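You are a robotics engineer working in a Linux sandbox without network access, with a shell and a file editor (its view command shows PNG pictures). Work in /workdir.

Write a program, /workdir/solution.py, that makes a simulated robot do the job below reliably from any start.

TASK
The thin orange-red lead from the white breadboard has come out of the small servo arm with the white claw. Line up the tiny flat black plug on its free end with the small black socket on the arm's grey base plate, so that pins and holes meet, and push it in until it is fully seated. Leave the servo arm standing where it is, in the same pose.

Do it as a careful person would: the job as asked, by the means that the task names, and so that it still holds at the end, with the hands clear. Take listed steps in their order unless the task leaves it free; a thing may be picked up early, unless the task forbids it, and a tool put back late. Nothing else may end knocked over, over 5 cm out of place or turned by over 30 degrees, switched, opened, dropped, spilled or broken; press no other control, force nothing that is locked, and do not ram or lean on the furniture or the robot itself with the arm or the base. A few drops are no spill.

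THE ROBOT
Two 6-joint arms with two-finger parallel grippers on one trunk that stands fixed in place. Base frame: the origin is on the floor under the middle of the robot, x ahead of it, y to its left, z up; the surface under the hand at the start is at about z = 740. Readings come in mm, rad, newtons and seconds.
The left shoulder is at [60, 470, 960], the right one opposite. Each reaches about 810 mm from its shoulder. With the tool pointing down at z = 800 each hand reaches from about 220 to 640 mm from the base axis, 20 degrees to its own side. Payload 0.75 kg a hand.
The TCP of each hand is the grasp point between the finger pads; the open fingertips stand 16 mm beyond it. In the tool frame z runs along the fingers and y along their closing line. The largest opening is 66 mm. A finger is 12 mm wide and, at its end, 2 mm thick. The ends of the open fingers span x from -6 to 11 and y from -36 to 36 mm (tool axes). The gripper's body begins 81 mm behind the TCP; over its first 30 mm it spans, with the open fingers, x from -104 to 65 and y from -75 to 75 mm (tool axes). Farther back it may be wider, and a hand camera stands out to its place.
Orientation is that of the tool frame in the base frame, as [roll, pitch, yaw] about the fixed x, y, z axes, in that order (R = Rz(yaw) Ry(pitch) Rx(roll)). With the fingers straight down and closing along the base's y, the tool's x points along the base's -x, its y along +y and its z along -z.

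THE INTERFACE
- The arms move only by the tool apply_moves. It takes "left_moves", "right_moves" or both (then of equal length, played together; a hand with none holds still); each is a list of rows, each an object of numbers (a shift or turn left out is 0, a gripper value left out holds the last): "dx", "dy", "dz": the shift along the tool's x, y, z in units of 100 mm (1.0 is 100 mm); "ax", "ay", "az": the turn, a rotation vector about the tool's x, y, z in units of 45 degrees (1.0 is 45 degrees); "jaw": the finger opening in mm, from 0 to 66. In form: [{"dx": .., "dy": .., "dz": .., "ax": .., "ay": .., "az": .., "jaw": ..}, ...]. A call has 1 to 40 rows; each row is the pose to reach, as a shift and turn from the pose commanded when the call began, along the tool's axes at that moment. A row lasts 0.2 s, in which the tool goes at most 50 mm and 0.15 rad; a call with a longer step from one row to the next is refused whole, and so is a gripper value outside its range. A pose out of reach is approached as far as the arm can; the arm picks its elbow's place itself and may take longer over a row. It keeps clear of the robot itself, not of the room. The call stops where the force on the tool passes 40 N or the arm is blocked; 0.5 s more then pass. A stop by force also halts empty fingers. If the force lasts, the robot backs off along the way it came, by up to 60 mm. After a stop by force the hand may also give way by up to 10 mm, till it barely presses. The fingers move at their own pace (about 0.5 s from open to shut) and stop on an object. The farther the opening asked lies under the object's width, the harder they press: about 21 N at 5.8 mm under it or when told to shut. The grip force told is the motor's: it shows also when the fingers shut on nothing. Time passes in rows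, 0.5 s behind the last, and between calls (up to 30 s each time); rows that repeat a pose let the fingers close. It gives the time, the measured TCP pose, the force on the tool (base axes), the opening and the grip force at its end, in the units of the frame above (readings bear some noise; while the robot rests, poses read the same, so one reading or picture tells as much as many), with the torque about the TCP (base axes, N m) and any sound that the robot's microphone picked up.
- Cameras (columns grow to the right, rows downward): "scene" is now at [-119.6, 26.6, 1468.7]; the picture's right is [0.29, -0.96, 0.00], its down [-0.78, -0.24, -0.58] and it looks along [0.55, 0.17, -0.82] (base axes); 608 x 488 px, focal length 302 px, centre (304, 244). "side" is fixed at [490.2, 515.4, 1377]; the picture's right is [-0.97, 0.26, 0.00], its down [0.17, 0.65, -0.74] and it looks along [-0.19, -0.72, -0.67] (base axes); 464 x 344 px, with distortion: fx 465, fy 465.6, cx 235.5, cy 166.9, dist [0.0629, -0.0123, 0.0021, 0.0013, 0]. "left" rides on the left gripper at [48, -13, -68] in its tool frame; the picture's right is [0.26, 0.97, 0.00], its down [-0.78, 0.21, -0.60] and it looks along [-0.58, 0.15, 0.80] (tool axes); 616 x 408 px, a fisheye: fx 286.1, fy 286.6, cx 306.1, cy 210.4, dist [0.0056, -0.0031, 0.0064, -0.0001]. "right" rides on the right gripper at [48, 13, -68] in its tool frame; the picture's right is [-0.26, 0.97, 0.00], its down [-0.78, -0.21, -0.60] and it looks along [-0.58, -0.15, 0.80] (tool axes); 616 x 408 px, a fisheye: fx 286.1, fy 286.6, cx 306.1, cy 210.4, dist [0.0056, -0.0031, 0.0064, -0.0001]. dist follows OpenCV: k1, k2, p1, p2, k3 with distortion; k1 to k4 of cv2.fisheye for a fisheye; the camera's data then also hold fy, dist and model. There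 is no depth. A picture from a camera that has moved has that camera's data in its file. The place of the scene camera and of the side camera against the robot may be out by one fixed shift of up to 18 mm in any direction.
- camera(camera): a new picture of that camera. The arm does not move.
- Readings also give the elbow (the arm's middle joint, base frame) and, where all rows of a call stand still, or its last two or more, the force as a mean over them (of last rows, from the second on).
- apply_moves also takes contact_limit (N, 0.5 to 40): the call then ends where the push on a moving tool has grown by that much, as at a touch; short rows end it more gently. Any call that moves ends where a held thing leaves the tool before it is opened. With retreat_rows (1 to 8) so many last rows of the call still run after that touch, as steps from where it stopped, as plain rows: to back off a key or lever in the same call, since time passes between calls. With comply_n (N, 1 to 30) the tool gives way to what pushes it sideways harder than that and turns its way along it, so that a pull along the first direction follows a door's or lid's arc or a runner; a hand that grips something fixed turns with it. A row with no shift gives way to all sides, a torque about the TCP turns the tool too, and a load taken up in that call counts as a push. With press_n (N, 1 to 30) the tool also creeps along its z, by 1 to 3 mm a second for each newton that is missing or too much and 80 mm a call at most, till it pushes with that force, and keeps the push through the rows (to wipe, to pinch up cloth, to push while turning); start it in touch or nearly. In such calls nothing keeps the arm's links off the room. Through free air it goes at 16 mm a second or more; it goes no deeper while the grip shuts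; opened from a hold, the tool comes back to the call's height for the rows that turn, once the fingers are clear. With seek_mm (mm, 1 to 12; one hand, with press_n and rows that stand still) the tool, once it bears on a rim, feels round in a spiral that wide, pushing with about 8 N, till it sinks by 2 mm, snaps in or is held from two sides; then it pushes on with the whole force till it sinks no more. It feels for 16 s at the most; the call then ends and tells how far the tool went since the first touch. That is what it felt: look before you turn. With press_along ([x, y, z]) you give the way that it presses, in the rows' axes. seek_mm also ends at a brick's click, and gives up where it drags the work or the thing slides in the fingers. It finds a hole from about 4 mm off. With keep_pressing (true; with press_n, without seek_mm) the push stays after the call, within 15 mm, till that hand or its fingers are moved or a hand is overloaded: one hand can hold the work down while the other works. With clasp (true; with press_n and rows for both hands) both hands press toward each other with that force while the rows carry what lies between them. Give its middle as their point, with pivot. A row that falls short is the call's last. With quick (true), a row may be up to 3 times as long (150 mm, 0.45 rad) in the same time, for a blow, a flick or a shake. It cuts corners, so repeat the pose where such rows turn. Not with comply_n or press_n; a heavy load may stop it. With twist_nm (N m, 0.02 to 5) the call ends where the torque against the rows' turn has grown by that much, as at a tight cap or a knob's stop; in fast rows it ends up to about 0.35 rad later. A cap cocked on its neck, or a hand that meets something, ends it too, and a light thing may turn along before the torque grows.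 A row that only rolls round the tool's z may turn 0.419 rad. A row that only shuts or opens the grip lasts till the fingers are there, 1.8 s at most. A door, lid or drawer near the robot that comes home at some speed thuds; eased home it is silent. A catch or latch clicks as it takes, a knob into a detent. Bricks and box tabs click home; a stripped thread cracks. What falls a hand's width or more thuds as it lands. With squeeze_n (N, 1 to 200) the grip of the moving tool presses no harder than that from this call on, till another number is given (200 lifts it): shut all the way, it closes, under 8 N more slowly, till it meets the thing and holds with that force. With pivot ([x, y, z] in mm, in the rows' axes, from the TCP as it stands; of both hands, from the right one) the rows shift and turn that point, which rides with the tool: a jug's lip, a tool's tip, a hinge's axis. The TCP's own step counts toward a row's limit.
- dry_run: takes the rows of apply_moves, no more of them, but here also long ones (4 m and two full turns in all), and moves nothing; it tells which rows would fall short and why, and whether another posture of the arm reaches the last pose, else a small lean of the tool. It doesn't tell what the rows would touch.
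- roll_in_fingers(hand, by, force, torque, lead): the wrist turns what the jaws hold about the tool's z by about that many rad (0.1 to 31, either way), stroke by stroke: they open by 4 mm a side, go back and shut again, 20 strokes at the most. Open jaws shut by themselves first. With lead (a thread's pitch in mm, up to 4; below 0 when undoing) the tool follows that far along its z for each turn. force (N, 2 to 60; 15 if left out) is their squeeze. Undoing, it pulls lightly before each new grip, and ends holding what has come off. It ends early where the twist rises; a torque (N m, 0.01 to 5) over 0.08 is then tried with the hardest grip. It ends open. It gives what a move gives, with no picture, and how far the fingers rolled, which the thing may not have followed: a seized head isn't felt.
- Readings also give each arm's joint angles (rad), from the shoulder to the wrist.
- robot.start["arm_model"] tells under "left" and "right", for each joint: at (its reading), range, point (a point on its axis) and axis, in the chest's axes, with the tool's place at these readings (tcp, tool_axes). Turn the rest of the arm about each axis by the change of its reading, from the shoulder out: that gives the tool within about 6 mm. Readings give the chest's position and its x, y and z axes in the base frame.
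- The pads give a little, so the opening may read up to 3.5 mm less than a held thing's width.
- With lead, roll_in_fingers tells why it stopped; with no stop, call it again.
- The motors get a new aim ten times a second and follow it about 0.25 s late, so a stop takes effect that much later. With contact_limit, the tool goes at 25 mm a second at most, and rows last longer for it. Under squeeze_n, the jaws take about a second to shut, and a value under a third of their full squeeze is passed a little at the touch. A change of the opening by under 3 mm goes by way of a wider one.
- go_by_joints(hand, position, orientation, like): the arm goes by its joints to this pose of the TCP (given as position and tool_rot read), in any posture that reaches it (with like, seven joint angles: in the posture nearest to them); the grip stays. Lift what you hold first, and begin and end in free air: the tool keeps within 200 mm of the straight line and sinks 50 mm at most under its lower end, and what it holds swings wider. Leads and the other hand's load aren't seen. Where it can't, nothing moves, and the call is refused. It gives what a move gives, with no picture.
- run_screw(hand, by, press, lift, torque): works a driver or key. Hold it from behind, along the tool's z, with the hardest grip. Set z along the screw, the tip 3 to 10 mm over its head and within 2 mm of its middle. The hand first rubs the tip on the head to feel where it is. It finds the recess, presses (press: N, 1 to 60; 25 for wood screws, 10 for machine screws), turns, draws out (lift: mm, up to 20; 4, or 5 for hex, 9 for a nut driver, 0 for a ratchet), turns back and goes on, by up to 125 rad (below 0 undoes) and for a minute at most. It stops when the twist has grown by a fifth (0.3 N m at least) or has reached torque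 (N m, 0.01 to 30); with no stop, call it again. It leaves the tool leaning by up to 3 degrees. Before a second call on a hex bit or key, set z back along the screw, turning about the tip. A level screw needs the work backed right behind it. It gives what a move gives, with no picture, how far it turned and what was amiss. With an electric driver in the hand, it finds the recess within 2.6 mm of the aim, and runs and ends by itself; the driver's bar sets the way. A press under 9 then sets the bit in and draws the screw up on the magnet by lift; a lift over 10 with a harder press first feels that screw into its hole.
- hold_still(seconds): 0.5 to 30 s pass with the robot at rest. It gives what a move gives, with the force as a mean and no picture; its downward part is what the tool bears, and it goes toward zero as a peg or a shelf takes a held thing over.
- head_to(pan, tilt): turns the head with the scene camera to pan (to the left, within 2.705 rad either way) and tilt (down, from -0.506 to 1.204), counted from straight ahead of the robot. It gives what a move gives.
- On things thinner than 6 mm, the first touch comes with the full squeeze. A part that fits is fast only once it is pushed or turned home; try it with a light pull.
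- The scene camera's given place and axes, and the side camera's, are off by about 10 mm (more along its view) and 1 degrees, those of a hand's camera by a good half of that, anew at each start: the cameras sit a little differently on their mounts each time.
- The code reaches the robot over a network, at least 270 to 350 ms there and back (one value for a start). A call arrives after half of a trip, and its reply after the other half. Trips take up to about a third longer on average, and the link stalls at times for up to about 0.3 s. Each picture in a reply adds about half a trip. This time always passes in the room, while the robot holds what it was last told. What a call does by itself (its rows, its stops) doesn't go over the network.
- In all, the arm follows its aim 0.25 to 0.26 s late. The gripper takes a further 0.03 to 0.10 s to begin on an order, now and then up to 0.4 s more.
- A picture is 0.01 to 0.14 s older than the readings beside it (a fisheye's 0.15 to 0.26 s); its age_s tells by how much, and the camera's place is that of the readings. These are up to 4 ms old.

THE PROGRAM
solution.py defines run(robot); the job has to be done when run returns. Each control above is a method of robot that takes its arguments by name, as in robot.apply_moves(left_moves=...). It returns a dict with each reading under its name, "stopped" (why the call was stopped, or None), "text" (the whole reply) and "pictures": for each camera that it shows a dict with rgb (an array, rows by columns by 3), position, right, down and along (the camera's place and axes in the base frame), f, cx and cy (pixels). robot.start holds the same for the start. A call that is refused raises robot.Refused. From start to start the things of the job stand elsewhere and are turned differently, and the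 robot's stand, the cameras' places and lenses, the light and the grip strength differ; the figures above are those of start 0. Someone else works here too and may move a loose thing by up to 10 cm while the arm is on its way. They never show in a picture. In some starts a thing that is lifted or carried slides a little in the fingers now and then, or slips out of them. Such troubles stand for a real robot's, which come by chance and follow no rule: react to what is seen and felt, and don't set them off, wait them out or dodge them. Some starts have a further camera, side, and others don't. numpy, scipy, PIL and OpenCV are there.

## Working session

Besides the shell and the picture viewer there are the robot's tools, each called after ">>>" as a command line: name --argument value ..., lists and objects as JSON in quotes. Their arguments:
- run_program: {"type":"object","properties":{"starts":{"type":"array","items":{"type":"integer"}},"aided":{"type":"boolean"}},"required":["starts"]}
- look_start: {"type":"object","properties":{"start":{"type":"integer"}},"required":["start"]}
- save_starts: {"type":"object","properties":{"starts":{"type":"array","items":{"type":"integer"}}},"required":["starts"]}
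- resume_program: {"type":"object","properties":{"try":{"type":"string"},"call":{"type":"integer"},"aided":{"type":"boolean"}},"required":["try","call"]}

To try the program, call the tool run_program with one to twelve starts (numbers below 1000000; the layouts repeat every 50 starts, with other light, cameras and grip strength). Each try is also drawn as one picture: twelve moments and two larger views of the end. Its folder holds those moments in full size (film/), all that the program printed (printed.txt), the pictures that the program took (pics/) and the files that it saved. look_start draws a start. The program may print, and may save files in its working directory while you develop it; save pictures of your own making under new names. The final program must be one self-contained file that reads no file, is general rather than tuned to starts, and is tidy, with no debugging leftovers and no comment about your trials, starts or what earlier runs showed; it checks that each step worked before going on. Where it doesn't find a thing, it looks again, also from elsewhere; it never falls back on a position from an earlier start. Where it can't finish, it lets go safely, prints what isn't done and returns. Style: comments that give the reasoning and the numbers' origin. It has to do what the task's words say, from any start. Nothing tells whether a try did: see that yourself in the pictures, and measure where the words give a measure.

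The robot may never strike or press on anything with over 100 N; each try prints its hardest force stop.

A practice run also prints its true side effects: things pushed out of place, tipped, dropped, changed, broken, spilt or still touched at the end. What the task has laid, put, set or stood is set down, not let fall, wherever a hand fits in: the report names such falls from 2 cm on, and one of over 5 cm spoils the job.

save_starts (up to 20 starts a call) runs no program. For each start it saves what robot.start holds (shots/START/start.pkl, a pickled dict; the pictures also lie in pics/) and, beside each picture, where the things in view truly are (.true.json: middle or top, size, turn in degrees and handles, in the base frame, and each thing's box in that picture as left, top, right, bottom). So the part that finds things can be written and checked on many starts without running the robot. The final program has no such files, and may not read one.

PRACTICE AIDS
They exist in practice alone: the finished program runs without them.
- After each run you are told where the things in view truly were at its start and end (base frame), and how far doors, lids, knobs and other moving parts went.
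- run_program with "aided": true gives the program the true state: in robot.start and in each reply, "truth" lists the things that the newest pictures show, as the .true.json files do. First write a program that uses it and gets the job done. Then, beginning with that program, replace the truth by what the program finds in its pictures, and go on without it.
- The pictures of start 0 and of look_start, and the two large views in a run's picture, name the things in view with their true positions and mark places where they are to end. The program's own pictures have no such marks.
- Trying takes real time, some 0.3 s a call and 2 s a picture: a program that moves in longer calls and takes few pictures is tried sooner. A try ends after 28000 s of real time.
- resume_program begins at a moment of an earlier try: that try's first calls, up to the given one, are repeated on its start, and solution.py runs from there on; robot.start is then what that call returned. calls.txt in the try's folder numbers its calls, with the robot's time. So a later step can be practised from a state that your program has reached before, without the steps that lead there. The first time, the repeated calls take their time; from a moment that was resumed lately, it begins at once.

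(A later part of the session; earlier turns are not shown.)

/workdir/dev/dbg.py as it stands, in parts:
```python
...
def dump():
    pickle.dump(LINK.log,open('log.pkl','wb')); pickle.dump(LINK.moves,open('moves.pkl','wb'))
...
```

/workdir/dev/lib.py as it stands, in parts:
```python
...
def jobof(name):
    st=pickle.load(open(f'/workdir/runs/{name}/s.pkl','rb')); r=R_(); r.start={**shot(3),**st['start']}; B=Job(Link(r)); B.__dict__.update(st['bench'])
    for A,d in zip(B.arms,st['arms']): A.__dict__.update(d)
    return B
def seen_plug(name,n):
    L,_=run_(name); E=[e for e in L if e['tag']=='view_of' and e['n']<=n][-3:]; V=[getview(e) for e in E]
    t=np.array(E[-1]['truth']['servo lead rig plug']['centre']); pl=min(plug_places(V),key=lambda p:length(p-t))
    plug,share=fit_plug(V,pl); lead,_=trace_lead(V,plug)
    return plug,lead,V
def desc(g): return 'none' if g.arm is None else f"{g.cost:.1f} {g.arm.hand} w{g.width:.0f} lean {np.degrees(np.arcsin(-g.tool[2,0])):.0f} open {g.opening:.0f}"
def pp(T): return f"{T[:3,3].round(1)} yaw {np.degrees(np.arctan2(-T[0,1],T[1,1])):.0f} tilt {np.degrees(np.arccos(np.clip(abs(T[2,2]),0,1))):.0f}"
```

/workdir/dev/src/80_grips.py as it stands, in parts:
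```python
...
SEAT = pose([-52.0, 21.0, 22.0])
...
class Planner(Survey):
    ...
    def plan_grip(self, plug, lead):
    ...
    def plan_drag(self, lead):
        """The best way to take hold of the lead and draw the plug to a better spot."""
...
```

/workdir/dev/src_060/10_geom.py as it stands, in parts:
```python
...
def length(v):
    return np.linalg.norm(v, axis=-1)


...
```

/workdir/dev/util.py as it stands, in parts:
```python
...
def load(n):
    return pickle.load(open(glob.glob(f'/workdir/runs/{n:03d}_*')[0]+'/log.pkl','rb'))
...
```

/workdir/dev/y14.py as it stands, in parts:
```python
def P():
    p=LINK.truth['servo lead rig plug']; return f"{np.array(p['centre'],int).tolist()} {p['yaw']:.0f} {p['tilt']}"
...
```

```bash
cd /workdir/dev; cat src/00_head.py src/10_geom.py src/50_arm.py src/60_bench.py
```

```text
"""Plugs the breadboard's orange-red lead back into the socket on the servo arm's base plate.

The plug is 3 mm thick and the hands lie millimetres and degrees from where they are read,
so everything is measured with the camera of the hand that does the work:

1. The servo arm is found, and serves to calibrate both arms and their cameras.
2. The plug and the course of its lead are found in three close views.
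3. A grip is chosen that fits both there and at the socket. If there is no good one, a hand
   first draws the lead along the bench to a better spot.
4. The plug is picked up, measured in the fingers, carried low and pushed home.
5. It counts as done when it was heard to snap in, stays in with the hands clear, and the
   servo arm's display has lit. After any failed step the hand lets go and looks again.
"""
import collections
import contextlib
import copy
import functools
import itertools
import re

import cv2
import numpy as np
from scipy.ndimage import gaussian_filter1d, map_coordinates
from scipy.optimize import least_squares
from scipy.spatial.transform import Rotation

TABLE = 740.0
HANDS = ("left", "right")
X, Y, Z = range(3)


class Failed(Exception):
    """A step did not work; the message says what was seen or felt."""


@contextlib.contextmanager
def reported():
    """Prints why a step failed, and goes on."""
    try:
        yield
    except Failed as failure:
        print(failure)
    except (ValueError, IndexError, cv2.error) as error:
        DBG(traceback.format_exc())
        print(f"a picture or a plan came out empty: {error}")


# ---------------------------------------------------------------- poses
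# Poses are 4 x 4 matrices in mm, or stacks of them. A "twist" is a shift and a rotation
# vector. A box is its low and its high corner.

inv = np.linalg.inv


def pose(at=(0, 0, 0), axes=np.eye(3)):
    at = np.asarray(at, float)
    out = np.zeros(np.broadcast_shapes(at.shape[:-1], axes.shape[:-2]) + (4, 4))
    out[..., :3, :3], out[..., :3, 3], out[..., 3, 3] = axes, at, 1
    return out


def about(axis, angle):
    a, b = (axis + 1) % 3, (axis + 2) % 3
    out = np.zeros(np.shape(angle) + (3, 3))
    out[..., axis, axis] = 1
    out[..., a, a] = out[..., b, b] = np.cos(angle)
    out[..., b, a], out[..., a, b] = np.sin(angle), -np.sin(angle)
    return out


def from_twist(twist):
    twist = np.asarray(twist, float)
    return pose(twist[..., :3], Rotation.from_rotvec(twist[..., 3:6]).as_matrix())


def to_twist(frame):
    return np.concatenate([frame[..., :3, 3], Rotation.from_matrix(frame[..., :3, :3]).as_rotvec()], axis=-1)


def apply(frame, points):
    points = np.asarray(points, float)
    origin = frame[..., :3, 3] if points.ndim == 1 else frame[..., None, :3, 3]
    return points @ np.swapaxes(frame[..., :3, :3], -1, -2) + origin


def shifted(frame, by):
    return pose(by) @ frame


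def nudged(frame, twist):
    """The frame shifted, and turned about its own origin, in the axes that it is given in."""
    return pose(frame[:3, 3]) @ from_twist(twist) @ pose(axes=frame[:3, :3])


def length(v):
    return np.linalg.norm(v, axis=-1)


def unit(v):
    return v / (length(v)[..., None] + 1e-12)


def bearing(vectors):
    return np.arctan2(vectors[..., 1], vectors[..., 0])


def wrapped(angle):
    return (angle + np.pi) % (2 * np.pi) - np.pi


def combinations(*values):
    """Every combination of the values, as one flat array for each of them."""
    return [a.ravel() for a in np.meshgrid(*values, indexing="ij")]


def pointing_down(heading, lean=0.0):
    """Tool axes: fingers down, tipped by lean toward heading, where the hand's camera looks."""
    return about(Z, heading) @ about(Y, np.pi - lean)


def boxes(*rows):
    return np.array(rows, float).reshape(-1, 2, 3)


def box_skin(box, spacing):
    """Points on the faces of a box."""
    counts = ((box[1] - box[0]) / spacing).astype(int) + 2
    grid = np.stack(combinations(*map(np.linspace, *box, counts)), axis=1)
    return grid[((grid == box[0]) | (grid == box[1])).any(axis=1)]


def box_distance(points, solids, most=60.0):
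    """Distance from each point to the nearest box, below zero inside one, and capped at most."""
    out = np.full(points.shape[:-1], most)
    near = ((points > solids.min(axis=(0, 1)) - most) & (points < solids.max(axis=(0, 1)) + most)).all(axis=-1)
    close, best = np.ascontiguousarray(points[near].T, np.float32), out[near]
    for low, high in solids.astype(np.float32)[..., None]:
        gap = np.maximum(low - close, close - high)
        best = np.minimum(best, np.sqrt((np.maximum(gap, 0) ** 2).sum(axis=0)) + np.minimum(gap.max(axis=0), 0))
    out[near] = best
    return out


def hits(origin, rays, solids, grow=0.0):
    """Distance along each ray to the first box; inf for a miss."""
    rays, origin = np.where(np.abs(rays) < 1e-9, 1e-9, rays)[:, None], origin[..., None, :]
    a, b = (solids[:, 0] - grow - origin) / rays, (solids[:, 1] + grow - origin) / rays
    enter, leave = np.minimum(a, b).max(axis=2), np.maximum(a, b).min(axis=2)
    return np.where((enter < leave) & (leave > 0), enter, np.inf).min(axis=1)


# ---------------------------------------------------------------- the robot's arms

# The hand behind the fingers, as the other hand's camera shows it: the block on its back,
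# the rail, the camera and the wrist.
HAND = boxes([-104, -27, -135, -20, 27, -85], [-20, -75, -111, 20, 75, -73],
             [20, -24, -90, 62, 24, -59], [-35, -38, -230, 45, 38, -111])
WHOLE_HAND = np.vstack([HAND, boxes([-32, -38, -81, 32, 38, -30], [-18, -22, -30, 18, 22, 16])])
HAND_SKIN = np.vstack([box_skin(box, spacing) for box, spacing in zip(HAND, (18, (4, 13, 13), 15, 20))])
FINGER_SKIN = np.vstack([np.linspace(a, b, 10) for a in FINGER_BLADE[:4] for b in FINGER_BLADE[4:]] + [FINGER_ROOT])
SKIN = np.vstack([FINGER_SKIN, FINGER_SKIN * [1, -1, 1], HAND_SKIN])
SKIN_PER_OPENING = np.outer(np.repeat([0.5, -0.5, 0], [len(FINGER_SKIN)] * 2 + [len(HAND_SKIN)]), [0, 1, 0])

STIFFNESS = np.array([135.0, 135, 135, 25, 55, 10])  # N m / rad


def apart(a, b):
    """How far the hand's extremities move, on average, from one tool pose to the other."""
    marks = [FINGERTIP, [-80, 0, -100], [0, 75, -100], [0, -75, -100]]
    return length(apply(a, marks) - apply(b, marks)).mean(axis=-1)


class Link:
    """The robot, with its newest readings and whether the plug was last heard to go in."""

    def __init__(self, robot):
        self.robot, self.state, self.snapped = robot, robot.start, False

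    def call(self, name, **arguments):
        try:
            self.state = getattr(self.robot, name)(**arguments)
        except self.robot.Refused as reason:
            raise Failed(f"{name} was refused: {reason}") from reason
        for sound in re.findall(r"\b(snap|pop)\b", self.state["text"]):
            self.snapped = sound == "snap"
        return self.state

    def picture(self, camera):
        return View(self.robot.camera(camera=camera)["pictures"][camera])


class Arm:
    """One arm. Joint vectors are the motors' readings; tool poses are where the hand truly is.

    The two differ by error: an offset for each joint and a small shift of the tool.
    """

    def __init__(self, link, hand):
        self.link, self.hand = link, hand
        self.side = 1 if hand == "right" else -1
        model = link.robot.start["arm_model"][hand]
        points = np.array(model["point"])
        self.shoulder = points[1] + link.robot.start["chest position"]
        self.lengths = length(np.diff([points[1], points[3], points[5], model["tcp"]], axis=0))
        self.crank = np.arccos((points[3, 2] - points[1, 2]) / self.lengths[0]) - model["at"][1]
        self.limits = np.delete(model["range"], 2, axis=0)  # the third joint listed is fixed
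        self.rest = pose([380, self.shoulder[1], TABLE + 260], pointing_down(0))
        self.mount = nominal_mount(hand)
        self.error = np.zeros(9)
        self.bias = np.zeros(6)
        self.command = self.command_for(self.joints)

    def forward(self, q):
        q = np.moveaxis(q, -1, 0)
        yawed = about(Z, self.side * q[0])
        upper, fore = yawed @ about(Y, q[1] + self.crank), yawed @ about(Y, q[1] + q[2])
        tool = fore @ about(Z, self.side * q[3]) @ about(Y, q[4]) @ about(Z, self.side * q[5])
        return pose(self.shoulder + sum(a * link[..., 2] for a, link in zip(self.lengths, (upper, fore, tool))), tool)

    def inverse(self, tool):
        upper, fore, hand = self.lengths
        x, y, z = np.moveaxis(apply(tool, [0, 0, -hand]) - self.shoulder, -1, 0)
        bend = np.arccos(np.clip((x * x + y * y + z * z - upper ** 2 - fore ** 2) / (2 * upper * fore), -1, 1))
        yaw = np.arctan2(y, x)
        pitch = np.arctan2(np.hypot(x, y), z) - np.arctan2(fore * np.sin(bend), upper + fore * np.cos(bend))
        rest = about(Y, -pitch - bend) @ about(Z, -yaw) @ tool[..., :3, :3]
        return np.stack([self.side * yaw, pitch - self.crank, bend + self.crank,
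                         self.side * np.arctan2(rest[..., 1, 2], rest[..., 0, 2]),
                         np.arccos(np.clip(rest[..., 2, 2], -1, 1)),
                         self.side * np.arctan2(rest[..., 2, 1], -rest[..., 2, 0])], axis=-1)

    def true_pose(self, q, error=None):
        error = self.error if error is None else error
        return self.forward(q + error[:6]) @ pose(error[6:])

    def joints_for(self, tool):
        return self.inverse(tool @ pose(-self.error[6:])) - self.error[:6]

    def strain(self, q):
        """0 for an easy posture, more toward a straight elbow or wrist, inf if out of reach."""
        bend, pitch = q[..., 2] - self.crank, q[..., 4]
        within = ((q > self.limits[:, 0] + 0.06) & (q < self.limits[:, 1] - 0.06)).all(axis=-1)
        cost = (np.maximum(0.95 - bend, 0) / 0.3) ** 2 + (np.maximum(0.6 - pitch, 0) / 0.3) ** 2
        return np.where(within & (bend > 0.5) & (pitch > 0.3) & (np.abs(q[..., 3]) < 2.0), cost, np.inf)

    def sweep(self, a, b):
        """Tool poses from a to b: the fingertips go straight while each joint turns about evenly."""
        start, end = self.joints_for(np.array([a, b]))
        count = int(max(apart(a, b) / 10, np.abs(end - start).max() / 0.1)) + 2
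        tools = self.true_pose(np.linspace(start, end, count))
        return shifted(tools, np.linspace(apply(a, FINGERTIP), apply(b, FINGERTIP), count) - apply(tools, FINGERTIP))

    def can_follow(self, tools):
        """Whether the joints turn smoothly, with elbow and wrist hardly straighter than at the ends."""
        q = self.joints_for(tools)
        bends = q[:, [2, 4]] - [self.crank, 0]
        return (np.abs(np.diff(q, axis=0)).max() < 0.25 and ((q[1:] > self.limits[:, 0]) & (q[1:] < self.limits[:, 1])).all()
                and (bends > np.min([[0.6, 0.3], bends[0], bends[-1]], axis=0) - 0.04).all())

    def command_for(self, q, way=0.0):
        """The command that brings the joints to q when they move by way.

        Readings against commands show a sag and, round it, a band in which a joint sticks
        (rad). At the shoulder both grow with the reach.
        """
        reach = length(apply(self.forward(q), [0, 0, -self.lengths[2]])[:2] - self.shoulder[:2]) / 550
        sag = np.array([0, 0.029 * reach, 0.006, 0, 0, 0])
        band = np.array([0.002, 0.003 + 0.019 * reach, 0.006, 0.003, 0.004, 0.003])
        return np.clip(q - sag + self.bias + band * np.clip(way / 0.002, -1, 1), *self.limits.T)

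    def reading(self, name):
        return self.link.state[f"{self.hand}_{name}"]

    @property
    def joints(self):
        axes = Rotation.from_euler("xyz", self.reading("tool_rot")).as_matrix()
        return self.inverse(pose(self.reading("position"), axes))

    @property
    def tool(self):
        return self.true_pose(self.joints)

    @property
    def opening(self):
        return self.reading("gripper_width")

    @property
    def holding(self):
        """Whether shut fingers have something between them; the squeezed lead may not show."""
        return self.opening > 0.4

    def jump(self, q):
        """An absolute move through free air; it also makes sure what the robot was last told."""
        target = self.forward(self.command_for(q))
        self.link.call("go_by_joints", hand=self.hand, position=target[:3, 3].tolist(),
                       orientation=Rotation.from_matrix(target[:3, :3]).as_euler("xyz").tolist(),
                       like=np.insert(q, 2, 0).tolist())
        self.command = self.command_for(q)

    def play(self, commands, jaw=None, haste=1.0):
        """Runs straight in the joints from command to command, in rows well within the limits."""
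        fine = [self.command]
        for q in commands:
            way = self.forward(np.linspace(fine[-1], q, 11))
            steps = 10 * to_twist(inv(way[:-1]) @ way[1:])
            pace = haste * np.clip(min(q[2], fine[-1][2]) - self.crank, 0.5, 1) ** 2
            count = int(max(length(steps[:, :3]).max() / 35, length(steps[:, 3:]).max() / 0.11) / pace) + 1
            fine += list(np.linspace(fine[-1], q, count + 1)[1:])
        for first in range(1, len(fine), 40):
            part = np.array(fine[first:first + 40])
            steps = to_twist(inv(self.forward(self.command)) @ self.forward(part)) / np.repeat([100, np.pi / 4], 3)
            grip = {} if jaw is None else {"jaw": float(jaw)}
            rows = [dict(zip(("dx", "dy", "dz", "ax", "ay", "az"), step), **grip) for step in steps.tolist()]
            reply = self.link.call("apply_moves", **{f"{self.hand}_moves": rows})
            if reply["stopped"] or "short by" in reply["text"]:
                # Rows count from the commanded pose, and the robot has just changed that.
                self.command = self.joints
                self.jump(self.joints)
                # Near a straight elbow or wrist friction alone reads as 35 N, so there a force
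                # stop gets one slower try. Anywhere else something is in the way.
                if haste == 1 and "force" in (reply["stopped"] or "") and self.strain(self.joints) > 0.3:
                    return self.play(fine[np.argmin(length(fine[:first + 40] - self.command)):], jaw, 0.4)
                raise Failed(f"the {self.hand} hand did not get there: {reply['stopped'] or 'out of reach'}")
            self.command = part[-1]

    def follow(self, tools, jaw=None):
        """Moves through tool poses, aiming past each by the sag and the friction."""
        path = self.joints_for(tools)
        commands = [self.command_for(q, q - before) for before, q in zip([self.joints, *path], path)]
        self.play([*commands, commands[-1]], jaw)

    def pushing(self, q, push):
        """Where the joints have to aim for the fingertips to press down with push (N) at q."""
        heights = apply(self.forward(q + 1e-5 * np.eye(7, 6)), FINGERTIP)[:, 2] / 1000
        return q - push * (heights[:6] - heights[6]) / 1e-5 / STIFFNESS

    def creep(self, tool, jaw=None, push=0.0):
        """One short, exact step. What a free step misses by is learnt as bias for the next ones."""
        goal = self.joints_for(tool)
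        aim = self.pushing(goal, push)
        self.play([self.command_for(aim, aim - self.joints)], jaw)
        if not push:
            self.bias = np.clip(self.bias + 0.3 * (goal - self.joints), -0.015, 0.015)

    def ease_off(self):
        """Leaves a push that friction alone holds, so the hand neither lifts now nor jumps as it opens."""
        self.play([self.command_for(self.pushing(self.joints, 3.0))] * 3)

    def grip(self, jaw, rows=3):
        self.play([self.command] * rows, jaw)

    def look(self):
        view = self.link.picture(self.hand)
        view.joints = self.joints
        view.frame = self.tool @ self.mount
        view.free[grown(finger_mask(view, self.mount, self.opening), 1)] = 0
        return view


# ---------------------------------------------------------------- the bench

# The breadboard lies on a black disc, and its knob board reaches 170 mm from the disc's
# middle; the hands keep out of that circle on every side.
DISC = boxes([-64, -25, 4, 64, 25, 50], [-25, -64, 4, 25, 64, 50], [-49, -49, 4, 49, 49, 50])
CONTROLLER = boxes([-80, -80, 0, 80, 80, 95], [-170, -75, 0, 170, 75, 45],
                   [-75, -170, 0, 75, 170, 45], [-130, -130, 0, 130, 130, 45])
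DECK = boxes([-300, -700, 0, 190, 700, 840])
MARGIN = 15.0  # a moving hand trails its path by up to a centimetre


class Bench:
    """Where things stand, and how the hands get about between them."""

    def __init__(self, link):
        self.link = link
        self.arms = [Arm(link, hand) for hand in HANDS]
        self.rig = self.controller = None
        self.front = None  # the x of the bench's near edge
        self.random = np.random.default_rng(0)

    def other(self, arm):
        return self.arms[arm is self.arms[0]]

    def off_plate(self, points):
        """How far points lie from the servo arm's base plate, up to 60 mm."""
        return box_distance(apply(inv(self.rig), points), FOOT)

    def clearance(self, tools, opening, beside=None):
        """The least gap between a hand and everything else, the other hand at beside included.

        Fingertips may come down to the bench and the socket, so those count 20 mm farther.
        """
        skin = SKIN + np.multiply.outer(opening, SKIN_PER_OPENING)
        spare = 20.0 * (SKIN[:, 2] > -20)
        in_rig = apply(inv(self.rig) @ tools, skin)
        gaps = [box_distance(in_rig, TOWER), in_rig[..., 2] + spare, box_distance(in_rig, FOOT) + spare,
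                box_distance(apply(inv(self.controller) @ tools, skin), CONTROLLER),
                box_distance(apply(tools, skin), DECK)]
        if beside is not None:
            gaps.append(box_distance(apply(inv(beside) @ tools, skin), WHOLE_HAND, 75.0) - 15)
        return np.min(gaps, axis=(0, -1))

    def route(self, arm, goal, allowed):
        """Tool poses, 10 mm apart, that lead the hand to goal clear of everything.

        allowed tells for places of the fingertips whether the way may pass there. Where the
        straight way is barred, a tree of detours grows from each end till the two meet.
        """
        start, opening, beside = arm.tool, arm.opening, self.other(arm).tool
        ends = np.array([start, goal])
        gaps = self.clearance(ends, opening, beside)

        def clear(tools):
            # Close to either end the hand needs no more room than it has there.
            needed = np.minimum(MARGIN, (gaps - 2 + 0.2 * apart(tools[:, None], ends)).min(axis=1))
            return self.clearance(tools, opening, beside) >= needed

        def linked(a, b):
            tools = arm.sweep(a, b)
            return (arm.can_follow(tools) and allowed(apply(tools[1:-1], FINGERTIP)).all()
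                    and clear(tools[::5]).all() and clear(tools).all())

        def straightened(way):
            last = next(k for k in range(len(way) - 1, 0, -1) if k == 1 or linked(way[0], way[k]))
            return [*arm.sweep(way[0], way[last])[1:], *(straightened(way[last:]) if way[last + 1:] else [])]

        def reach_out(tree, via):
            nodes = np.array([way[-1] for way in tree])
            nearest = np.argsort(apart(nodes, via) + 60 * length(arm.joints_for(nodes) - arm.joints_for(via)))
            way = next((tree[k] + [via] for k in dict.fromkeys([0, *nearest[:2]]) if linked(nodes[k], via)), None)
            tree += [way] if way else []
            return way

        if linked(start, goal):
            return arm.sweep(start, goal)[1:]
        trees = [[start]], [[goal]]
        for turn in range(8):
            seeds = [way[-1] for way in min(trees, key=len)] if turn % 2 else arm.sweep(start, goal)
            scatter = self.random.normal(size=(3000, 6)) * self.random.uniform(0.1, 1, (3000, 1))
            vias = self.random.choice(seeds, 3000) @ pose(FINGERTIP) @ from_twist(scatter * [0, 0, 0, 0.4, 0.5, 0.7])
            vias = shifted(vias @ pose(-FINGERTIP), scatter[:, :3] * [110, 110, 60])
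            vias = vias[np.isfinite(arm.strain(arm.joints_for(vias))) & allowed(apply(vias, FINGERTIP))][:600]
            vias = vias[clear(vias)][:250]
            for via in vias[np.argsort(apart(vias[:, None], ends).sum(axis=1))]:
                out, back = (reach_out(tree, via) for tree in trees)
                if out and back:
                    return np.array(straightened(out + back[-2::-1]))
        raise Failed(f"the {arm.hand} hand has no clear way")

    def travel(self, arm, goal, jaw=66.0):
        """Takes the empty hand to goal, above the lead; the fingers open only once it is there."""
        lowest = min(TABLE + LEAD_HEIGHT, apply(arm.tool, FINGERTIP)[2], apply(goal, FINGERTIP)[2]) - 3
        path = self.route(arm, goal, lambda tips: tips[:, 2] > lowest)
        wider = jaw > arm.opening + 1
        arm.follow(path[::-3][::-1], None if wider else jaw)
        if wider:
            arm.grip(jaw)

    def park(self, arm):
        if self.rig is not None and length((arm.tool - arm.rest)[:3, 3]) > 50:
            self.travel(arm, arm.rest)

    def view_of(self, arm, target, distances, earlier=(), margin=25.0, small=False):
        """Goes to look at the target, from a direction unlike those of the earlier views."""
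        heading, lean, distance = combinations(np.radians(np.arange(0, 360, 15)), (0, 0.2, 0.4, 0.6, 0.75), distances)
        axes = pointing_down(heading, lean)
        gaze = axes @ unit(np.array([-0.25, -0.1 * arm.side, 1.0]))  # free of the fingers
        tools = pose(target - distance[:, None] * gaze, axes) @ pose(-arm.mount[:3, 3])
        joints, beside = arm.joints_for(tools), self.other(arm).tool
        cost = 0.25 * arm.strain(joints) + (distance - distances[0]) / 200 + 0.08 * length(joints - arm.joints) - 0.1 * lean
        unlike = [length(gaze - unit(target - view.frame[:3, 3])) for view in earlier]
        cost -= np.min([np.full(len(gaze), 0.8), *unlike], axis=0) + 2 * np.min([np.full(len(gaze), 0.35), *unlike[-2:]], axis=0)
        cost[apply(tools, FINGERTIP)[:, 2] < TABLE + LEAD_HEIGHT + 5] = np.inf
        for frame, solids in [(beside, WHOLE_HAND)] + [(self.rig, TOWER)] * small:
            # A dark thing is lost both behind another one and in front of it.
            origin, rays = apply(inv(frame), target), gaze @ frame[:3, :3]
            cost[np.isfinite(hits(origin, -rays, solids, 6.0))] = np.inf
            cost[np.isfinite(hits(origin, rays, solids, 10.0))] += 1.0
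        if small:
            cost += np.isfinite(hits(origin, rays, RIG[:2], 10.0)) - 0.5 * np.minimum(lean, 0.6)
        for best in np.argsort(cost)[:np.isfinite(cost).sum()]:
            if self.clearance(tools[best], 66, beside) > margin:
                self.travel(arm, tools[best])
                return arm.look()
        raise Failed(f"the {arm.hand} hand cannot get a view of {np.round(target)}")
```

```bash
cd /workdir/dev; cat src/70_survey.py; cat t_off.py; cat dbg.py; cat lib.py; ls /tmp/pl_*.pkl; ls /workdir /workdir/runs 2>/dev/null | head -80
```

```text
# ---------------------------------------------------------------- finding things

# How far an arm may be off: the described 2 to 6 degrees lie mostly in the wrist.
ERROR_SPREAD = np.array([0.015, 0.015, 0.015, 0.04, 0.04, 0.04, 0.5, 0.5, 1.5])
RIG_MIDDLE = np.array([15.0, 0.0, 45.0])


def on_bench(place):
    return pose([place[0], place[1], TABLE], about(Z, place[2]))


def beyond_reach(points):
    """How far points lie outside the part of the bench that the hands can work on."""
    return length(np.maximum(np.abs(points[..., :2] - [500, 0]) - [260, 450], 0))


def front_edge(scene, rig):
    """The pixel at which the bright bench ends, on the way from the servo arm to the robot."""
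    pixels = scene.project(rig[:3, 3] - np.outer(np.arange(0, rig[0, 3], 2), [1, 0, 0]))
    bare = cv2.morphologyEx(cv2.blur(scene.grey, (3, 3)), cv2.MORPH_CLOSE, np.ones((1, 101)))
    return pixels[np.argmax(np.r_[sample(bare, pixels[:-1]) < 0.65 * scene.bench.mean(), True])]


class Survey(Bench):
    """The bench together with the means to find what is on it.

    The servo arm doubles as a calibration target: each view of it gives the hand's true
    pose against it, and all such sightings together give its place and the arms' errors.
    """

    def __init__(self, link):
        super().__init__(link)
        self.sightings, self.places, self.misfit = [], np.zeros((0, 3)), 0.0
        self.recent = []
        self.gazes = itertools.cycle([(0.0, 0.9), (-0.25, 1.05), (0.2, 1.0)])  # of the head
        self.enough = 0.82      # the share of an outline that has to fit
        self.rig_pixels = None  # where the scene camera shows the servo arm's dark parts

    def survey(self):
        self.rig_pixels = None
        for arm in self.arms:
            # What stands on the bench is not known yet, so a low hand first rises above it all.
            if (low := TABLE + 170 - arm.tool[2, 3]) > 0 and self.rig is not None:
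                arm.follow(arm.sweep(arm.tool, shifted(arm.tool, [0, 0, low])))
            arm.jump(arm.inverse(arm.rest))
        pan, tilt = next(self.gazes)
        self.link.call("head_to", pan=pan, tilt=tilt)
        scene = self.link.picture("scene")
        # Poor light, or a joint of the servo arm that is a degree off, makes outlines fit less
        # well, so each further survey asks for a little less.
        self.enough = max(self.enough - 0.07, 0.55)
        self.rig = rig = self.rig_in(scene)
        self.controller = self.controller_in(scene, rig)
        for arm in self.by_distance(rig[:3, 3]):
            self.calibrate(arm)
        # The scene camera misplaces other things by as many pixels as the servo arm.
        off = np.clip(scene.project(apply(self.rig, RIG_MIDDLE)) - scene.project(apply(rig, RIG_MIDDLE)), -15, 15)
        self.controller = pose(scene.on_level(scene.project(self.controller[:3, 3]) + off, TABLE))
        self.front = scene.on_level(front_edge(scene, rig) + off, TABLE)[0]
        self.rig_pixels = scene.silhouette(rig, RIG) & (scene.grey < 0.4 * scene.bench.mean())

    def rig_has_moved(self):
        """The robot's arms are dark too, so only a move can turn the servo arm's pixels bright."""
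        if self.rig_pixels is None:
            return True
        scene = self.link.picture("scene")
        DBG2('moved', np.mean(scene.grey[self.rig_pixels] > 0.6 * scene.bench.mean()), self.rig_pixels.sum())
        return np.mean(scene.grey[self.rig_pixels] > 0.6 * scene.bench.mean()) > 0.15

    def by_distance(self, point):
        return sorted(self.arms, key=lambda arm: length(arm.shoulder - point))

    def rig_in(self, scene):
        turns, found = np.radians(np.arange(0, 360, 8)), []
        for seed in itertools.product((350, 550), (-300, -100, 100, 300), [0]):
            _, rig = match_shape(scene, RIG, on_bench(seed), 110, turns)
            score, rig = match_shape(scene, RIG, rig, 20, turns)
            in_camera = inv(scene.frame) @ rig
            sight = (scene, lambda x: in_camera @ pose([*x[:2], 0], about(Z, x[2])), rig_outline(scene))
            share = fit_outlines([sight], [10, 10, 0.1], (3, 2, 2))[2]
            found.append((score + share - beyond_reach(rig[:3, 3]) / 200, rig))
        # Another dark thing may match the silhouette, but not the outline as well.
        score, rig = max(found, key=lambda entry: entry[0])
        if score < self.enough + 0.3:
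            raise Failed("the scene camera does not show the servo arm")
        return rig

    def controller_in(self, scene, rig):
        scene = copy.copy(scene)
        taken = scene.silhouette(rig, RIG)
        for arm in self.arms:
            taken |= scene.silhouette(arm.tool, WHOLE_HAND)
        scene.grey = np.where(grown(taken, 8), scene.bench.mean(), scene.grey)
        found = [match_shape(scene, DISC, on_bench(seed), 110, [0.0])
                 for seed in itertools.product((450, 650), range(-300, 301, 200), [0])]
        return max(found, key=lambda entry: entry[0] - beyond_reach(entry[1][:3, 3]) / 400)[1]

    def calibrate(self, arm):
        """Finds where the arm's camera sits on the hand, and where the hand truly is."""
        views, fitted, mounted = [], 0, False
        while fitted < 4:
            if len(views) == fitted + 3:
                raise Failed(f"the {arm.hand} hand's pictures do not match the servo arm")
            view = self.view_of(arm, apply(self.rig, RIG_MIDDLE), (250, 280, 310), views, margin=45.0)
            views.append(view)
            if not mounted:
                # Two openings tell the camera's distance from the fingers.
                shots = [(view, arm.opening)]
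                arm.grip(30)
                mount, share = fit_mount(arm.hand, shots + [(arm.look(), arm.opening)])
                if share < self.enough:
                    continue
                arm.mount, mounted = mount, True
            fitted += self.sight_rig(arm, view)
        self.recent += [(arm, view) for view in views]
        self.park(arm)

    def sight_rig(self, arm, view):
        """Takes in a view of the whole servo arm; tells whether the model fitted it."""
        view.frame = arm.true_pose(view.joints) @ arm.mount
        for reach, turns in ((60, range(-10, 11, 5)), (130, range(0, 360, 8))):
            _, guess = match_shape(view, RIG, self.rig, reach, np.radians(turns))
            _, guess = match_shape(view, RIG, guess, 25, np.radians(range(-12, 13, 4)))
            in_camera = inv(view.frame) @ guess @ pose(RIG_MIDDLE)
            sight = (view, lambda x: in_camera @ from_twist(x) @ pose(-RIG_MIDDLE), rig_outline(view))
            fits = [fit_outlines([sight], np.repeat([10, 0.06], 3), (12, 10, 7, 5, 3, 2, 2), np.r_[offset, 0, 0, 0])
                    for offset in np.vstack([np.zeros(3), 8 * sphere(6)])]
            x, covariance, share = max(fits, key=lambda fit: fit[2])
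            if share > self.enough:
                # Beyond the fit's own doubt, the arm's model is good to 0.5 mm and 0.2 degrees.
                weight = np.linalg.cholesky(inv(4 * covariance + np.diag(np.repeat([0.5, 0.0035], 3) ** 2))).T
                self.add_sighting(arm, view.joints, arm.mount @ in_camera @ from_twist(x), weight)
                return True
        return False

    def add_sighting(self, arm, joints, in_tool, weight):
        def residuals(x):
            errors, places = x[:18].reshape(2, 9), x[18:].reshape(-1, 3)
            misses = [w @ to_twist(inv(on_bench(places[k]) @ pose(RIG_MIDDLE)) @ a.true_pose(q, errors[self.arms.index(a)]) @ seen)
                      for a, q, seen, w, k in self.sightings]
            return np.concatenate([*misses, *(errors / ERROR_SPREAD)])

        def solve(places):
            self.sightings[-1][-1] = len(places) - 1
            start = np.concatenate([*(a.error for a in self.arms), *places])
            return least_squares(residuals, start, x_scale="jac")

        self.sightings.append([arm, joints, in_tool, weight, 0])
        fit = solve(self.places) if len(self.places) else None
        if fit is None or fit.cost > self.misfit + 40:
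            # No error of the arms explains this sighting: the servo arm stands somewhere new.
            rig = arm.true_pose(joints) @ in_tool @ pose(-RIG_MIDDLE)
            fit = solve([*self.places, [*rig[:2, 3], np.arctan2(rig[1, 0], rig[0, 0])]])
        self.arms[0].error, self.arms[1].error = fit.x[:18].reshape(2, 9)
        self.places, self.misfit = fit.x[18:].reshape(-1, 3), fit.cost
        self.rig = on_bench(self.places[-1])

    def could_be_plug(self, points):
        return ((beyond_reach(points) < 40) & (box_distance(apply(inv(self.rig), points), np.vstack([RIG, TOWER])) > 3)
                & (length(apply(inv(self.controller), points)[..., :2]) > 140))

    def likely_places(self):
        """Where on the bench the recent views suggest the plug, the likeliest first."""
        points, weights = np.zeros((0, 3)), np.zeros(0)
        for arm, view in self.recent:
            view.frame = arm.true_pose(view.joints) @ arm.mount
            pixels, sure = plug_spots(view)
            found = view.on_level(pixels, TABLE + 6)
            keep = self.could_be_plug(found) & ~sample(grown(view.silhouette(self.rig, np.vstack([RIG, TOWER])), 3), pixels, order=0)
            points, weights = np.vstack([points, found[keep]]), np.r_[weights, sure[keep]]
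        places = []
        while len(points):
            close = length(points[:, None] - points) < 20
            best = np.argmax(close @ weights + 0.1 * weights)
            if close[best] @ weights > 0.5:
                places.append(points[best])
            points, weights = points[~close[best]], weights[~close[best]]
        return places

    def find_plug(self, expected):
        """The plug's pose and its lead; the lead alone where it runs into hiding at the servo arm."""
        ruled_out = []
        for place in itertools.chain([] if expected is None else [expected], self.search(), [self.rig[:3, 3]]):
            if (tries := sum(length(place - old) < 25 for old in ruled_out)) < 3:
                with reported():
                    return self.inspect(self.take_turn(place, farther=tries == 1), place)
                if self.off_plate(place) < 40:
                    with reported():
                        return None, self.find_lead(place)
                ruled_out.append(place)
        raise Failed("the plug is nowhere to be seen")

    def find_lead(self, end):
        """The lead, from where it is lost to sight near end."""
        target = self.rig[:3, 3] + 110 * unit((self.controller - self.rig)[:3, 3])
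        arm, views = self.take_turn(target), []
        for _ in range(3):
            views.append(self.view_of(arm, (target + end) / 2, (230, 270, 310), views))
        for view in views:
            view.free[grown(view.silhouette(self.rig, TOWER), 3)] = 0
            view.orange = cv2.dilate(view.orange, np.ones((3, 3)))  # from so far the lead is 2 px wide
        points = np.vstack([view.on_level(np.argwhere(view.orange.T > 0.6), TABLE + z) for view in views for z in range(0, 30, 2)])
        points = points[(length(points - end) < 180) & (self.off_plate(points) > 15)]
        support = sum(sample(cv2.GaussianBlur(view.orange, (0, 0), 1.5), view.project(points)) for view in views)
        leads = [lead_through(views, point) for point in points[np.argsort(-support)[:300:30]]]
        leads = [lead[::way] for lead in leads for way in (1, -1) if len(lead) > 16]
        lead = min(leads, key=lambda lead: length(lead[0] - end) - 0.5 * len(lead), default=None)
        if lead is None or self.off_plate(lead[0]) > 50:
            raise Failed(f"no lead runs toward {np.round(end)}")
        return lead

    def search(self):
        """Looks over the bench, part by part, and yields the places that may hold the plug."""
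        here, there = self.rig[:3, 3], self.controller[:3, 3]
        across = np.cross(unit(there - here), [0, 0, 100])
        for share, side in ((0.35, -0.7), (0.3, 0.5), (0, -1), (0, 1), (0.6, -1.5), (-0.3, 0), (0.6, 1.2)):
            target = here + share * (there - here) + side * across
            target[0] = np.clip(target[0], 320, 600)
            arm, views = self.take_turn(target), []
            for _ in range(2):
                views.append(self.view_of(arm, target, (280, 320, 360), views))
            self.recent += [(arm, view) for view in views]
            places, self.recent = self.likely_places(), []
            yield from places[:2]

    def take_turn(self, point, farther=False):
        arm = self.by_distance(point)[int(farther)]
        self.park(self.other(arm))
        return arm

    def inspect(self, arm, near):
        """The plug's pose and its lead, from three close views that agree."""
        views = []
        for _ in range(6):
            views.append(self.view_of(arm, near + [0, 0, 8], (150, 180, 215), views[-3:], small=True))
            self.recent.append((arm, views[-1]))
            places = [p for p in plug_places(views[-3:]) if self.could_be_plug(p) and length(p - near) < 130]
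            places.sort(key=lambda place: length(place - near) > 25)
            if len(views) < 3:
                continue
            if not places and len(views) > 3:
                break
            for place in places[:2]:
                trial = [copy.copy(view) for view in views[-3:]]
                plug, share = fit_plug(trial, place)
                lead, _ = trace_lead(trial, plug)
                if share > 0.6 and is_lead_end(trial, plug, lead):
                    aimed, near = length(place - near) < 40, place
                    if aimed and share > 1.0 - 0.04 * len(views):
                        return plug, lead
                    break
        raise Failed(f"close views show no plug near {np.round(near)}")
from lib import *
import lib,time,os
from multiprocessing import Pool
cases=[('048_start200',45),('061_start403',42),('048_start205',45),('048_start107',45),('061_start412',41),('053_start319',45),('051_start74',45),('051_start78',82),('061_start442',39),('061_start445',43),('061_start449',41),('053_start301',41),('061_start416',40),('061_start442',117),('061_start442',156),('061_start442',353),('053_start301',191)]
def one(c):
    import io,contextlib
    f=io.StringIO()
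    with contextlib.redirect_stdout(f):
        B=jobof(c[0]); B.front=230; p=f'/tmp/pl_{c[0]}_{c[1]}.pkl'
        if not os.path.exists(p): pickle.dump(seen_plug(*c)[:2],open(p,'wb'))
        plug,lead=pickle.load(open(p,'rb')); t=time.process_time()
        print(c,pp(plug),desc(B.plan_grip(plug,lead)))
        for a in B.arms: B.plan_offer(a,plug,lead)
        print('   t',round(time.process_time()-t),end='')
    return f.getvalue().replace('\n   t',' t')
with Pool(6) as P: print('\n'.join(P.map(one,cases,1)))


# ---- development only
import pickle, time, sys, traceback
np.set_printoptions(precision=2,suppress=True,linewidth=200)
def tw(T):
    t=to_twist(T); return np.r_[t[:3],np.degrees(t[3:])]
_Link=Link
class Link(_Link):
    def __init__(self,robot):
        _Link.__init__(self,robot); self.log=[]; self.moves=[]; self.truth={}; self.n=0; self.note(robot.start); globals()['LINK']=self
    def note(self,o):
        for t in o.get('truth',[]): self.truth[t['name']]=t
    def call(self,name,**k):
        o=_Link.call(self,name,**k); self.note(o); self.n+=1
        extra=[l for l in o['text'].split('\n') if not l.startswith(('left_','right_','chest','head','t:','stops so far','left joints allow','right joints allow'))]
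        if extra: print('  [%d]'%self.n,extra)
        return o
    def picture(self,camera):
        o=self.robot.camera(camera=camera); self.note(o); self.n+=1
        f=sys._getframe(1); tag=f.f_code.co_name if f.f_code.co_name!='look' else f.f_back.f_code.co_name
        self.log.append(dict(cam=camera,tag=tag,n=self.n,pic=o['pictures'][camera],state={k:v for k,v in self.state.items() if k not in('pictures','arm_model','truth')},truth=dict(self.truth)))
        a=f.f_locals.get('self')
        if isinstance(a,Arm): self.log[-1].update(mount=a.mount.copy(),error=a.error.copy())
        return View(o["pictures"][camera])
_play=Arm.play
def _logged(self,commands,*a,**k):
    c0,q0=self.command,self.joints
    _play(self,commands,*a,**k); self.link.moves.append(dict(hand=self.hand,n=self.link.n,t=self.link.state['t'],c0=c0,q0=q0,c=np.array(commands),q=self.joints,F=self.reading('ft_force'),w=self.opening,truth=dict(self.link.truth),tag=sys._getframe(1).f_code.co_name))
Arm.play=_logged
def dump():
    pickle.dump(LINK.log,open('log.pkl','wb')); pickle.dump(LINK.moves,open('moves.pkl','wb'))
def rigtruth():
    r=LINK.truth['servo claw rig']; return pose(r['centre'][:2]+[740],about(Z,np.radians(r['yaw'])))
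def pt():
    if 'servo lead rig plug' not in LINK.truth: return ''
    p=LINK.truth['servo lead rig plug']; return f"TRUE {p['centre']} inrig {apply(inv(rigtruth()),p['centre']).round(1)} yaw {p['yaw']} tilt {p['tilt']}"
def store(B,name,**k):
    L=B.link; L.call('hold_still',seconds=0.5)
    d={a:b for a,b in B.__dict__.items() if a not in('link','arms','recent','sightings','tried','gazes')}
    pickle.dump(dict(bench=d,arms=[{a:b for a,b in A.__dict__.items() if a!='link'} for A in B.arms],sight=[[B.arms.index(s[0])]+s[1:] for s in B.sightings],truth=L.truth,k=k,start={a:L.robot.start[a] for a in('arm_model','chest position')}),open(name,'wb')); print('stored',name,L.n)
def restore(robot,path,cls):
    st=pickle.load(open('/workdir/runs/'+path,'rb')); robot.start.update(st['start']); L=Link(robot); L.truth={**st['truth'],**L.truth}; B=cls(L); B.__dict__.update(st['bench'])
    for A,d in zip(B.arms,st['arms']): A.__dict__.update(d)
    B.sightings=[[B.arms[s[0]]]+s[1:] for s in st['sight']]
    return B,st['k']
def pp(T): return f"{T[:3,3].round(1)} yaw {np.degrees(np.arctan2(-T[0,1],T[1,1])):.0f} tilt {np.degrees(np.arccos(np.clip(abs(T[2,2]),0,1))):.0f}"
def DBG(*a):
    DBG2(*a)
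    if a[0] not in('approach','held','socket','cyan') or a[0]!='cyan' and a[-1]<0.55: print(*[np.round(x,2) if isinstance(x,float) else np.round(x,1) if isinstance(x,np.ndarray) else x for x in a])
def DBG2(*a): print(LINK.n,*a,file=open('detail.txt','a'))
def wrap(cls,name,f):
    old=getattr(cls,name)
    def new(self,*a,**k):
        r=old(self,*a,**k); f(self,r,*a); return r
    setattr(cls,name,new)
def desc(g): return 'none' if g.arm is None else f"{g.cost:.1f} {g.arm.hand} w{g.width:.0f} lean {np.degrees(np.arcsin(-g.tool[2,0])):.0f} open {g.opening:.0f}"
wrap(Job,'plan_grip',lambda s,r,plug,lead,*a:print('[%d]'%LINK.n,pp(plug),len(lead),'grip',desc(r)))
wrap(Job,'drag',lambda s,r,d,l:DBG('dragged',float(d.cost),d.arm.hand,(apply(d.end,FINGERTIP)-apply(d.start,FINGERTIP))[:2],tw(d.end@inv(d.start))[5].round()))
wrap(Job,'sight_held',lambda s,r,g,*h:DBG2('held',pp(g.arm.tool@r),pt()))
wrap(Job,'sight_socket',lambda s,r,a,h:DBG2('hover',pp(inv(r)@a.tool@h),pt()))
_survey=Job.survey
def _s(self):
    _survey(self); globals()['JOB']=self; store(self,'s.pkl')
Job.survey=_s
_F=Failed.__init__
def _f(self,*a): _F(self,'[%d] '%LINK.n+a[0]+' @'+'<'.join(x.name for x in traceback.extract_stack()[-2:-6:-1]))
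Failed.__init__=_f
wrap(Job,'inspect',lambda s,r,*a:DBG2('arch',apply(inv(r[0]),r[1][2:7])[:,0].mean(),pp(r[0]),pt()))
_run=run
def run(robot):
    try: _run(robot)
    finally: dump()
    print('END',LINK.n,LINK.state['t'],pt())
def resume(robot,name,call):
    B,_=restore(robot,name+'/s.pkl',Job); B.link.call('hold_still',seconds=0.5); B.link.n=call
    for m in pickle.load(open(f'/workdir/runs/{name}/moves.pkl','rb')):
        if m['n']<=call: B.arms[HANDS.index(m['hand'])].command=m['c'][-1]
    return B
PATIENCE=1200
def _wound(s,g,plug,lead):
    global TAUT
    if g.arm is None: return
    t=TAUT; c=[]
    for TAUT in(-1e9,1e9): c.append(s.winding_cost(g.arm,plug,lead,g.tool[None],g.held[None])[0])
    TAUT=t; print(f'   wound {(c[0]-c[1])/5:.2f} est {length((s.rig@SEAT-s.controller)[:3,3]):.0f}')
wrap(Job,'plan_grip',_wound)
import glob as _g
from util import *
for _f in sorted(_g.glob('/workdir/dev/src/*.py')): exec(compile(open(_f).read(),_f,'exec'))
def toolpose(st,h): return pose(st[h+'_position'],Rotation.from_euler('xyz',st[h+'_tool_rot']).as_matrix())
def show(v,pts=None,k=1,crop=None,g=0.6,cols=None,mask=None):
    im=gam(np.ascontiguousarray(v.rgb[:,:,::-1]),g)
    if mask is not None:
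        im=im.copy(); cv2.drawContours(im,cv2.findContours(mask.astype(np.uint8),cv2.RETR_LIST,cv2.CHAIN_APPROX_NONE)[0],-1,(255,100,0),1)
    x0,y0,x1,y1=[int(a) for a in crop] if crop is not None else (0,0,im.shape[1],im.shape[0])
    im=cv2.warpAffine(im,np.array([[k,0,(.5-x0)*k-.5],[0,k,(.5-y0)*k-.5]]),(int((x1-x0)*k),int((y1-y0)*k)),flags=cv2.INTER_CUBIC)
    if pts is not None:
        for i,p in enumerate(pts):
            if np.all(np.abs(p)<3000): cv2.circle(im,(int(round((p[0]-x0+.5)*k-.5)),int(round((p[1]-y0+.5)*k-.5))),1 if k>1.5 else 0,(0,255,0) if cols is None else cols[i],-1)
    return im
def tw(T):
    t=to_twist(T); return np.r_[t[:3],np.degrees(t[3:])]
class R_: pass
def fakearm(hand,s=3):
    r=R_(); r.start=shot(s); return Arm(Link(r),hand)
def turn(x=0.,y=0.,z=0.): return Rotation.from_rotvec([x,y,z]).as_matrix()
def rigof(T):
    r=T['servo claw rig']; return pose(r['centre'][:2]+[740],about(Z,np.radians(r['yaw'])))
def getview(e,arm=None):
    v=View(e['pic'])
    if 'mount' in e:
        a=ARMS[e['cam']]; a.link.state=e['state']; a.mount,a.error=e['mount'],e['error']; v.joints=a.joints; v.frame=a.tool@a.mount; v.tool=a.tool
        v.free[grown(finger_mask(v,a.mount,a.opening),1)]=0
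    return v
ARMS={h:fakearm(h) for h in HANDS}
def DBG(*a): print(*[np.round(x,2) if isinstance(x,float) else np.round(x,1) if isinstance(x,np.ndarray) else x for x in a])
def DBG2(*a): pass
def jobof(name):
    st=pickle.load(open(f'/workdir/runs/{name}/s.pkl','rb')); r=R_(); r.start={**shot(3),**st['start']}; B=Job(Link(r)); B.__dict__.update(st['bench'])
    for A,d in zip(B.arms,st['arms']): A.__dict__.update(d)
    return B
def seen_plug(name,n):
    L,_=run_(name); E=[e for e in L if e['tag']=='view_of' and e['n']<=n][-3:]; V=[getview(e) for e in E]
    t=np.array(E[-1]['truth']['servo lead rig plug']['centre']); pl=min(plug_places(V),key=lambda p:length(p-t))
    plug,share=fit_plug(V,pl); lead,_=trace_lead(V,plug)
    return plug,lead,V
def desc(g): return 'none' if g.arm is None else f"{g.cost:.1f} {g.arm.hand} w{g.width:.0f} lean {np.degrees(np.arcsin(-g.tool[2,0])):.0f} open {g.opening:.0f}"
def pp(T): return f"{T[:3,3].round(1)} yaw {np.degrees(np.arctan2(-T[0,1],T[1,1])):.0f} tilt {np.degrees(np.arccos(np.clip(abs(T[2,2]),0,1))):.0f}"
/tmp/pl_048_start107_45.pkl
/tmp/pl_048_start200_45.pkl
/tmp/pl_048_start205_45.pkl
/tmp/pl_051_start74_45.pkl
/tmp/pl_051_start78_82.pkl
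/tmp/pl_053_start301_191.pkl
/tmp/pl_053_start301_41.pkl
/tmp/pl_053_start319_45.pkl
/tmp/pl_061_start403_42.pkl
/tmp/pl_061_start412_41.pkl
/tmp/pl_061_start416_40.pkl
/tmp/pl_061_start442_117.pkl
/tmp/pl_061_start442_156.pkl
/tmp/pl_061_start442_353.pkl
/tmp/pl_061_start442_39.pkl
/tmp/pl_061_start445_43.pkl
/tmp/pl_061_start449_41.pkl
/workdir:
__pycache__
dev
pics
runs
shots
solution.py
start0
summ.py

/workdir/runs:
002_start1
003_start1
004_start1
005_start3
006_start3
007_start3
008_start3
009_start3
010_start3
011_start3
012_start3
013_start12
014_start12
014_start8
015_start8
016_start8
017_start8
018_start8
019_start0
019_start13
019_start15
019_start17
019_start5
019_start7
020_start15
021_start0
021_start13
021_start17
021_start5
021_start7
022_start5
023_start5
024_start7
025_start7
026_start5
027_start2
028_start0
028_start1
028_start12
028_start4
028_start7
029_start0
029_start1
029_start4
030_start51
030_start53
030_start54
030_start56
030_start58
030_start59
031_start56
032_start56
033_start50
033_start53
033_start55
033_start57
033_start62
033_start65
034_start51
035_start50
036_start55
036_start60
036_start61
036_start63
036_start64
036_start66
036_start67
036_start68
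036_start69
```

```bash
cd /workdir/dev; cp -r src src_061b; cat > t_off.py <<'E'
from lib import *
import lib,time,os
from multiprocessing import Pool
cases=[('048_start200',45),('061_start403',42),('048_start205',45),('048_start107',45),('061_start412',41),('053_start319',45),('051_start74',45),('051_start78',82),('061_start442',39),('061_start445',43),('061_start449',41),('053_start301',41),('061_start416',40),('061_start442',117),('061_start442',156),('061_start442',353),('053_start301',191)]
def one(c):
    import io,contextlib
    f=io.StringIO()
    with contextlib.redirect_stdout(f):
        B=jobof(c[0]); B.front=230; p=f'/tmp/pl_{c[0]}_{c[1]}.pkl'
        if not os.path.exists(p): pickle.dump(seen_plug(*c)[:2],open(p,'wb'))
        plug,lead=pickle.load(open(p,'rb')); t=time.process_time()
        B.seen=[(plug,lead)]; B.drags=[]
        g=B.plan_grip(plug,lead); A=B.controller[:3,3]
        print(c,pp(plug),desc(g),f'seat {length((B.rig@SEAT)[:3,3]-A):.0f} now {length(lead[0]-A):.0f}',end=' ')
        if g.cost>2.5:
            d=B.plan_drag(lead)
            if d.arm: print(f'| drag {d.cost:.1f} {d.arm.hand}',d.shift[:2].round(),'to',(lead[0]+d.shift)[:2].round(),f'ext {length(lead[0]+d.shift-A):.0f}',end='')
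            else: print('| no drag',end='')
        print(' t',round(time.process_time()-t),end='')
    return f.getvalue()
with Pool(6) as P: print('\n'.join(P.map(one,cases,1)))
E
nproc; OMP_NUM_THREADS=1 python t_off.py
```

```text
2multiprocessing.pool.RemoteTraceback: 
"""
Traceback (most recent call last):
  File "/workdir/dev/t_off.py", line 16, in one
    d=B.plan_drag(lead)
  File "/workdir/dev/src/80_grips.py", line 201, in plan_drag
    at_rest = self.at_rest() if self.seen else (pose(lead[0], about(Z, bearing(lead[0] - lead[8]))), lead)
              ~~~~~~~~~~~~^^
TypeError: 'NoneType' object is not callable
"""

The above exception was the direct cause of the following exception:

Traceback (most recent call last):
  File "/workdir/dev/t_off.py", line 21, in <module>
    with Pool(6) as P: print('\n'.join(P.map(one,cases,1)))
                                       ~~~~~^^^^^^^^^^^^^
TypeError: 'NoneType' object is not callable
```

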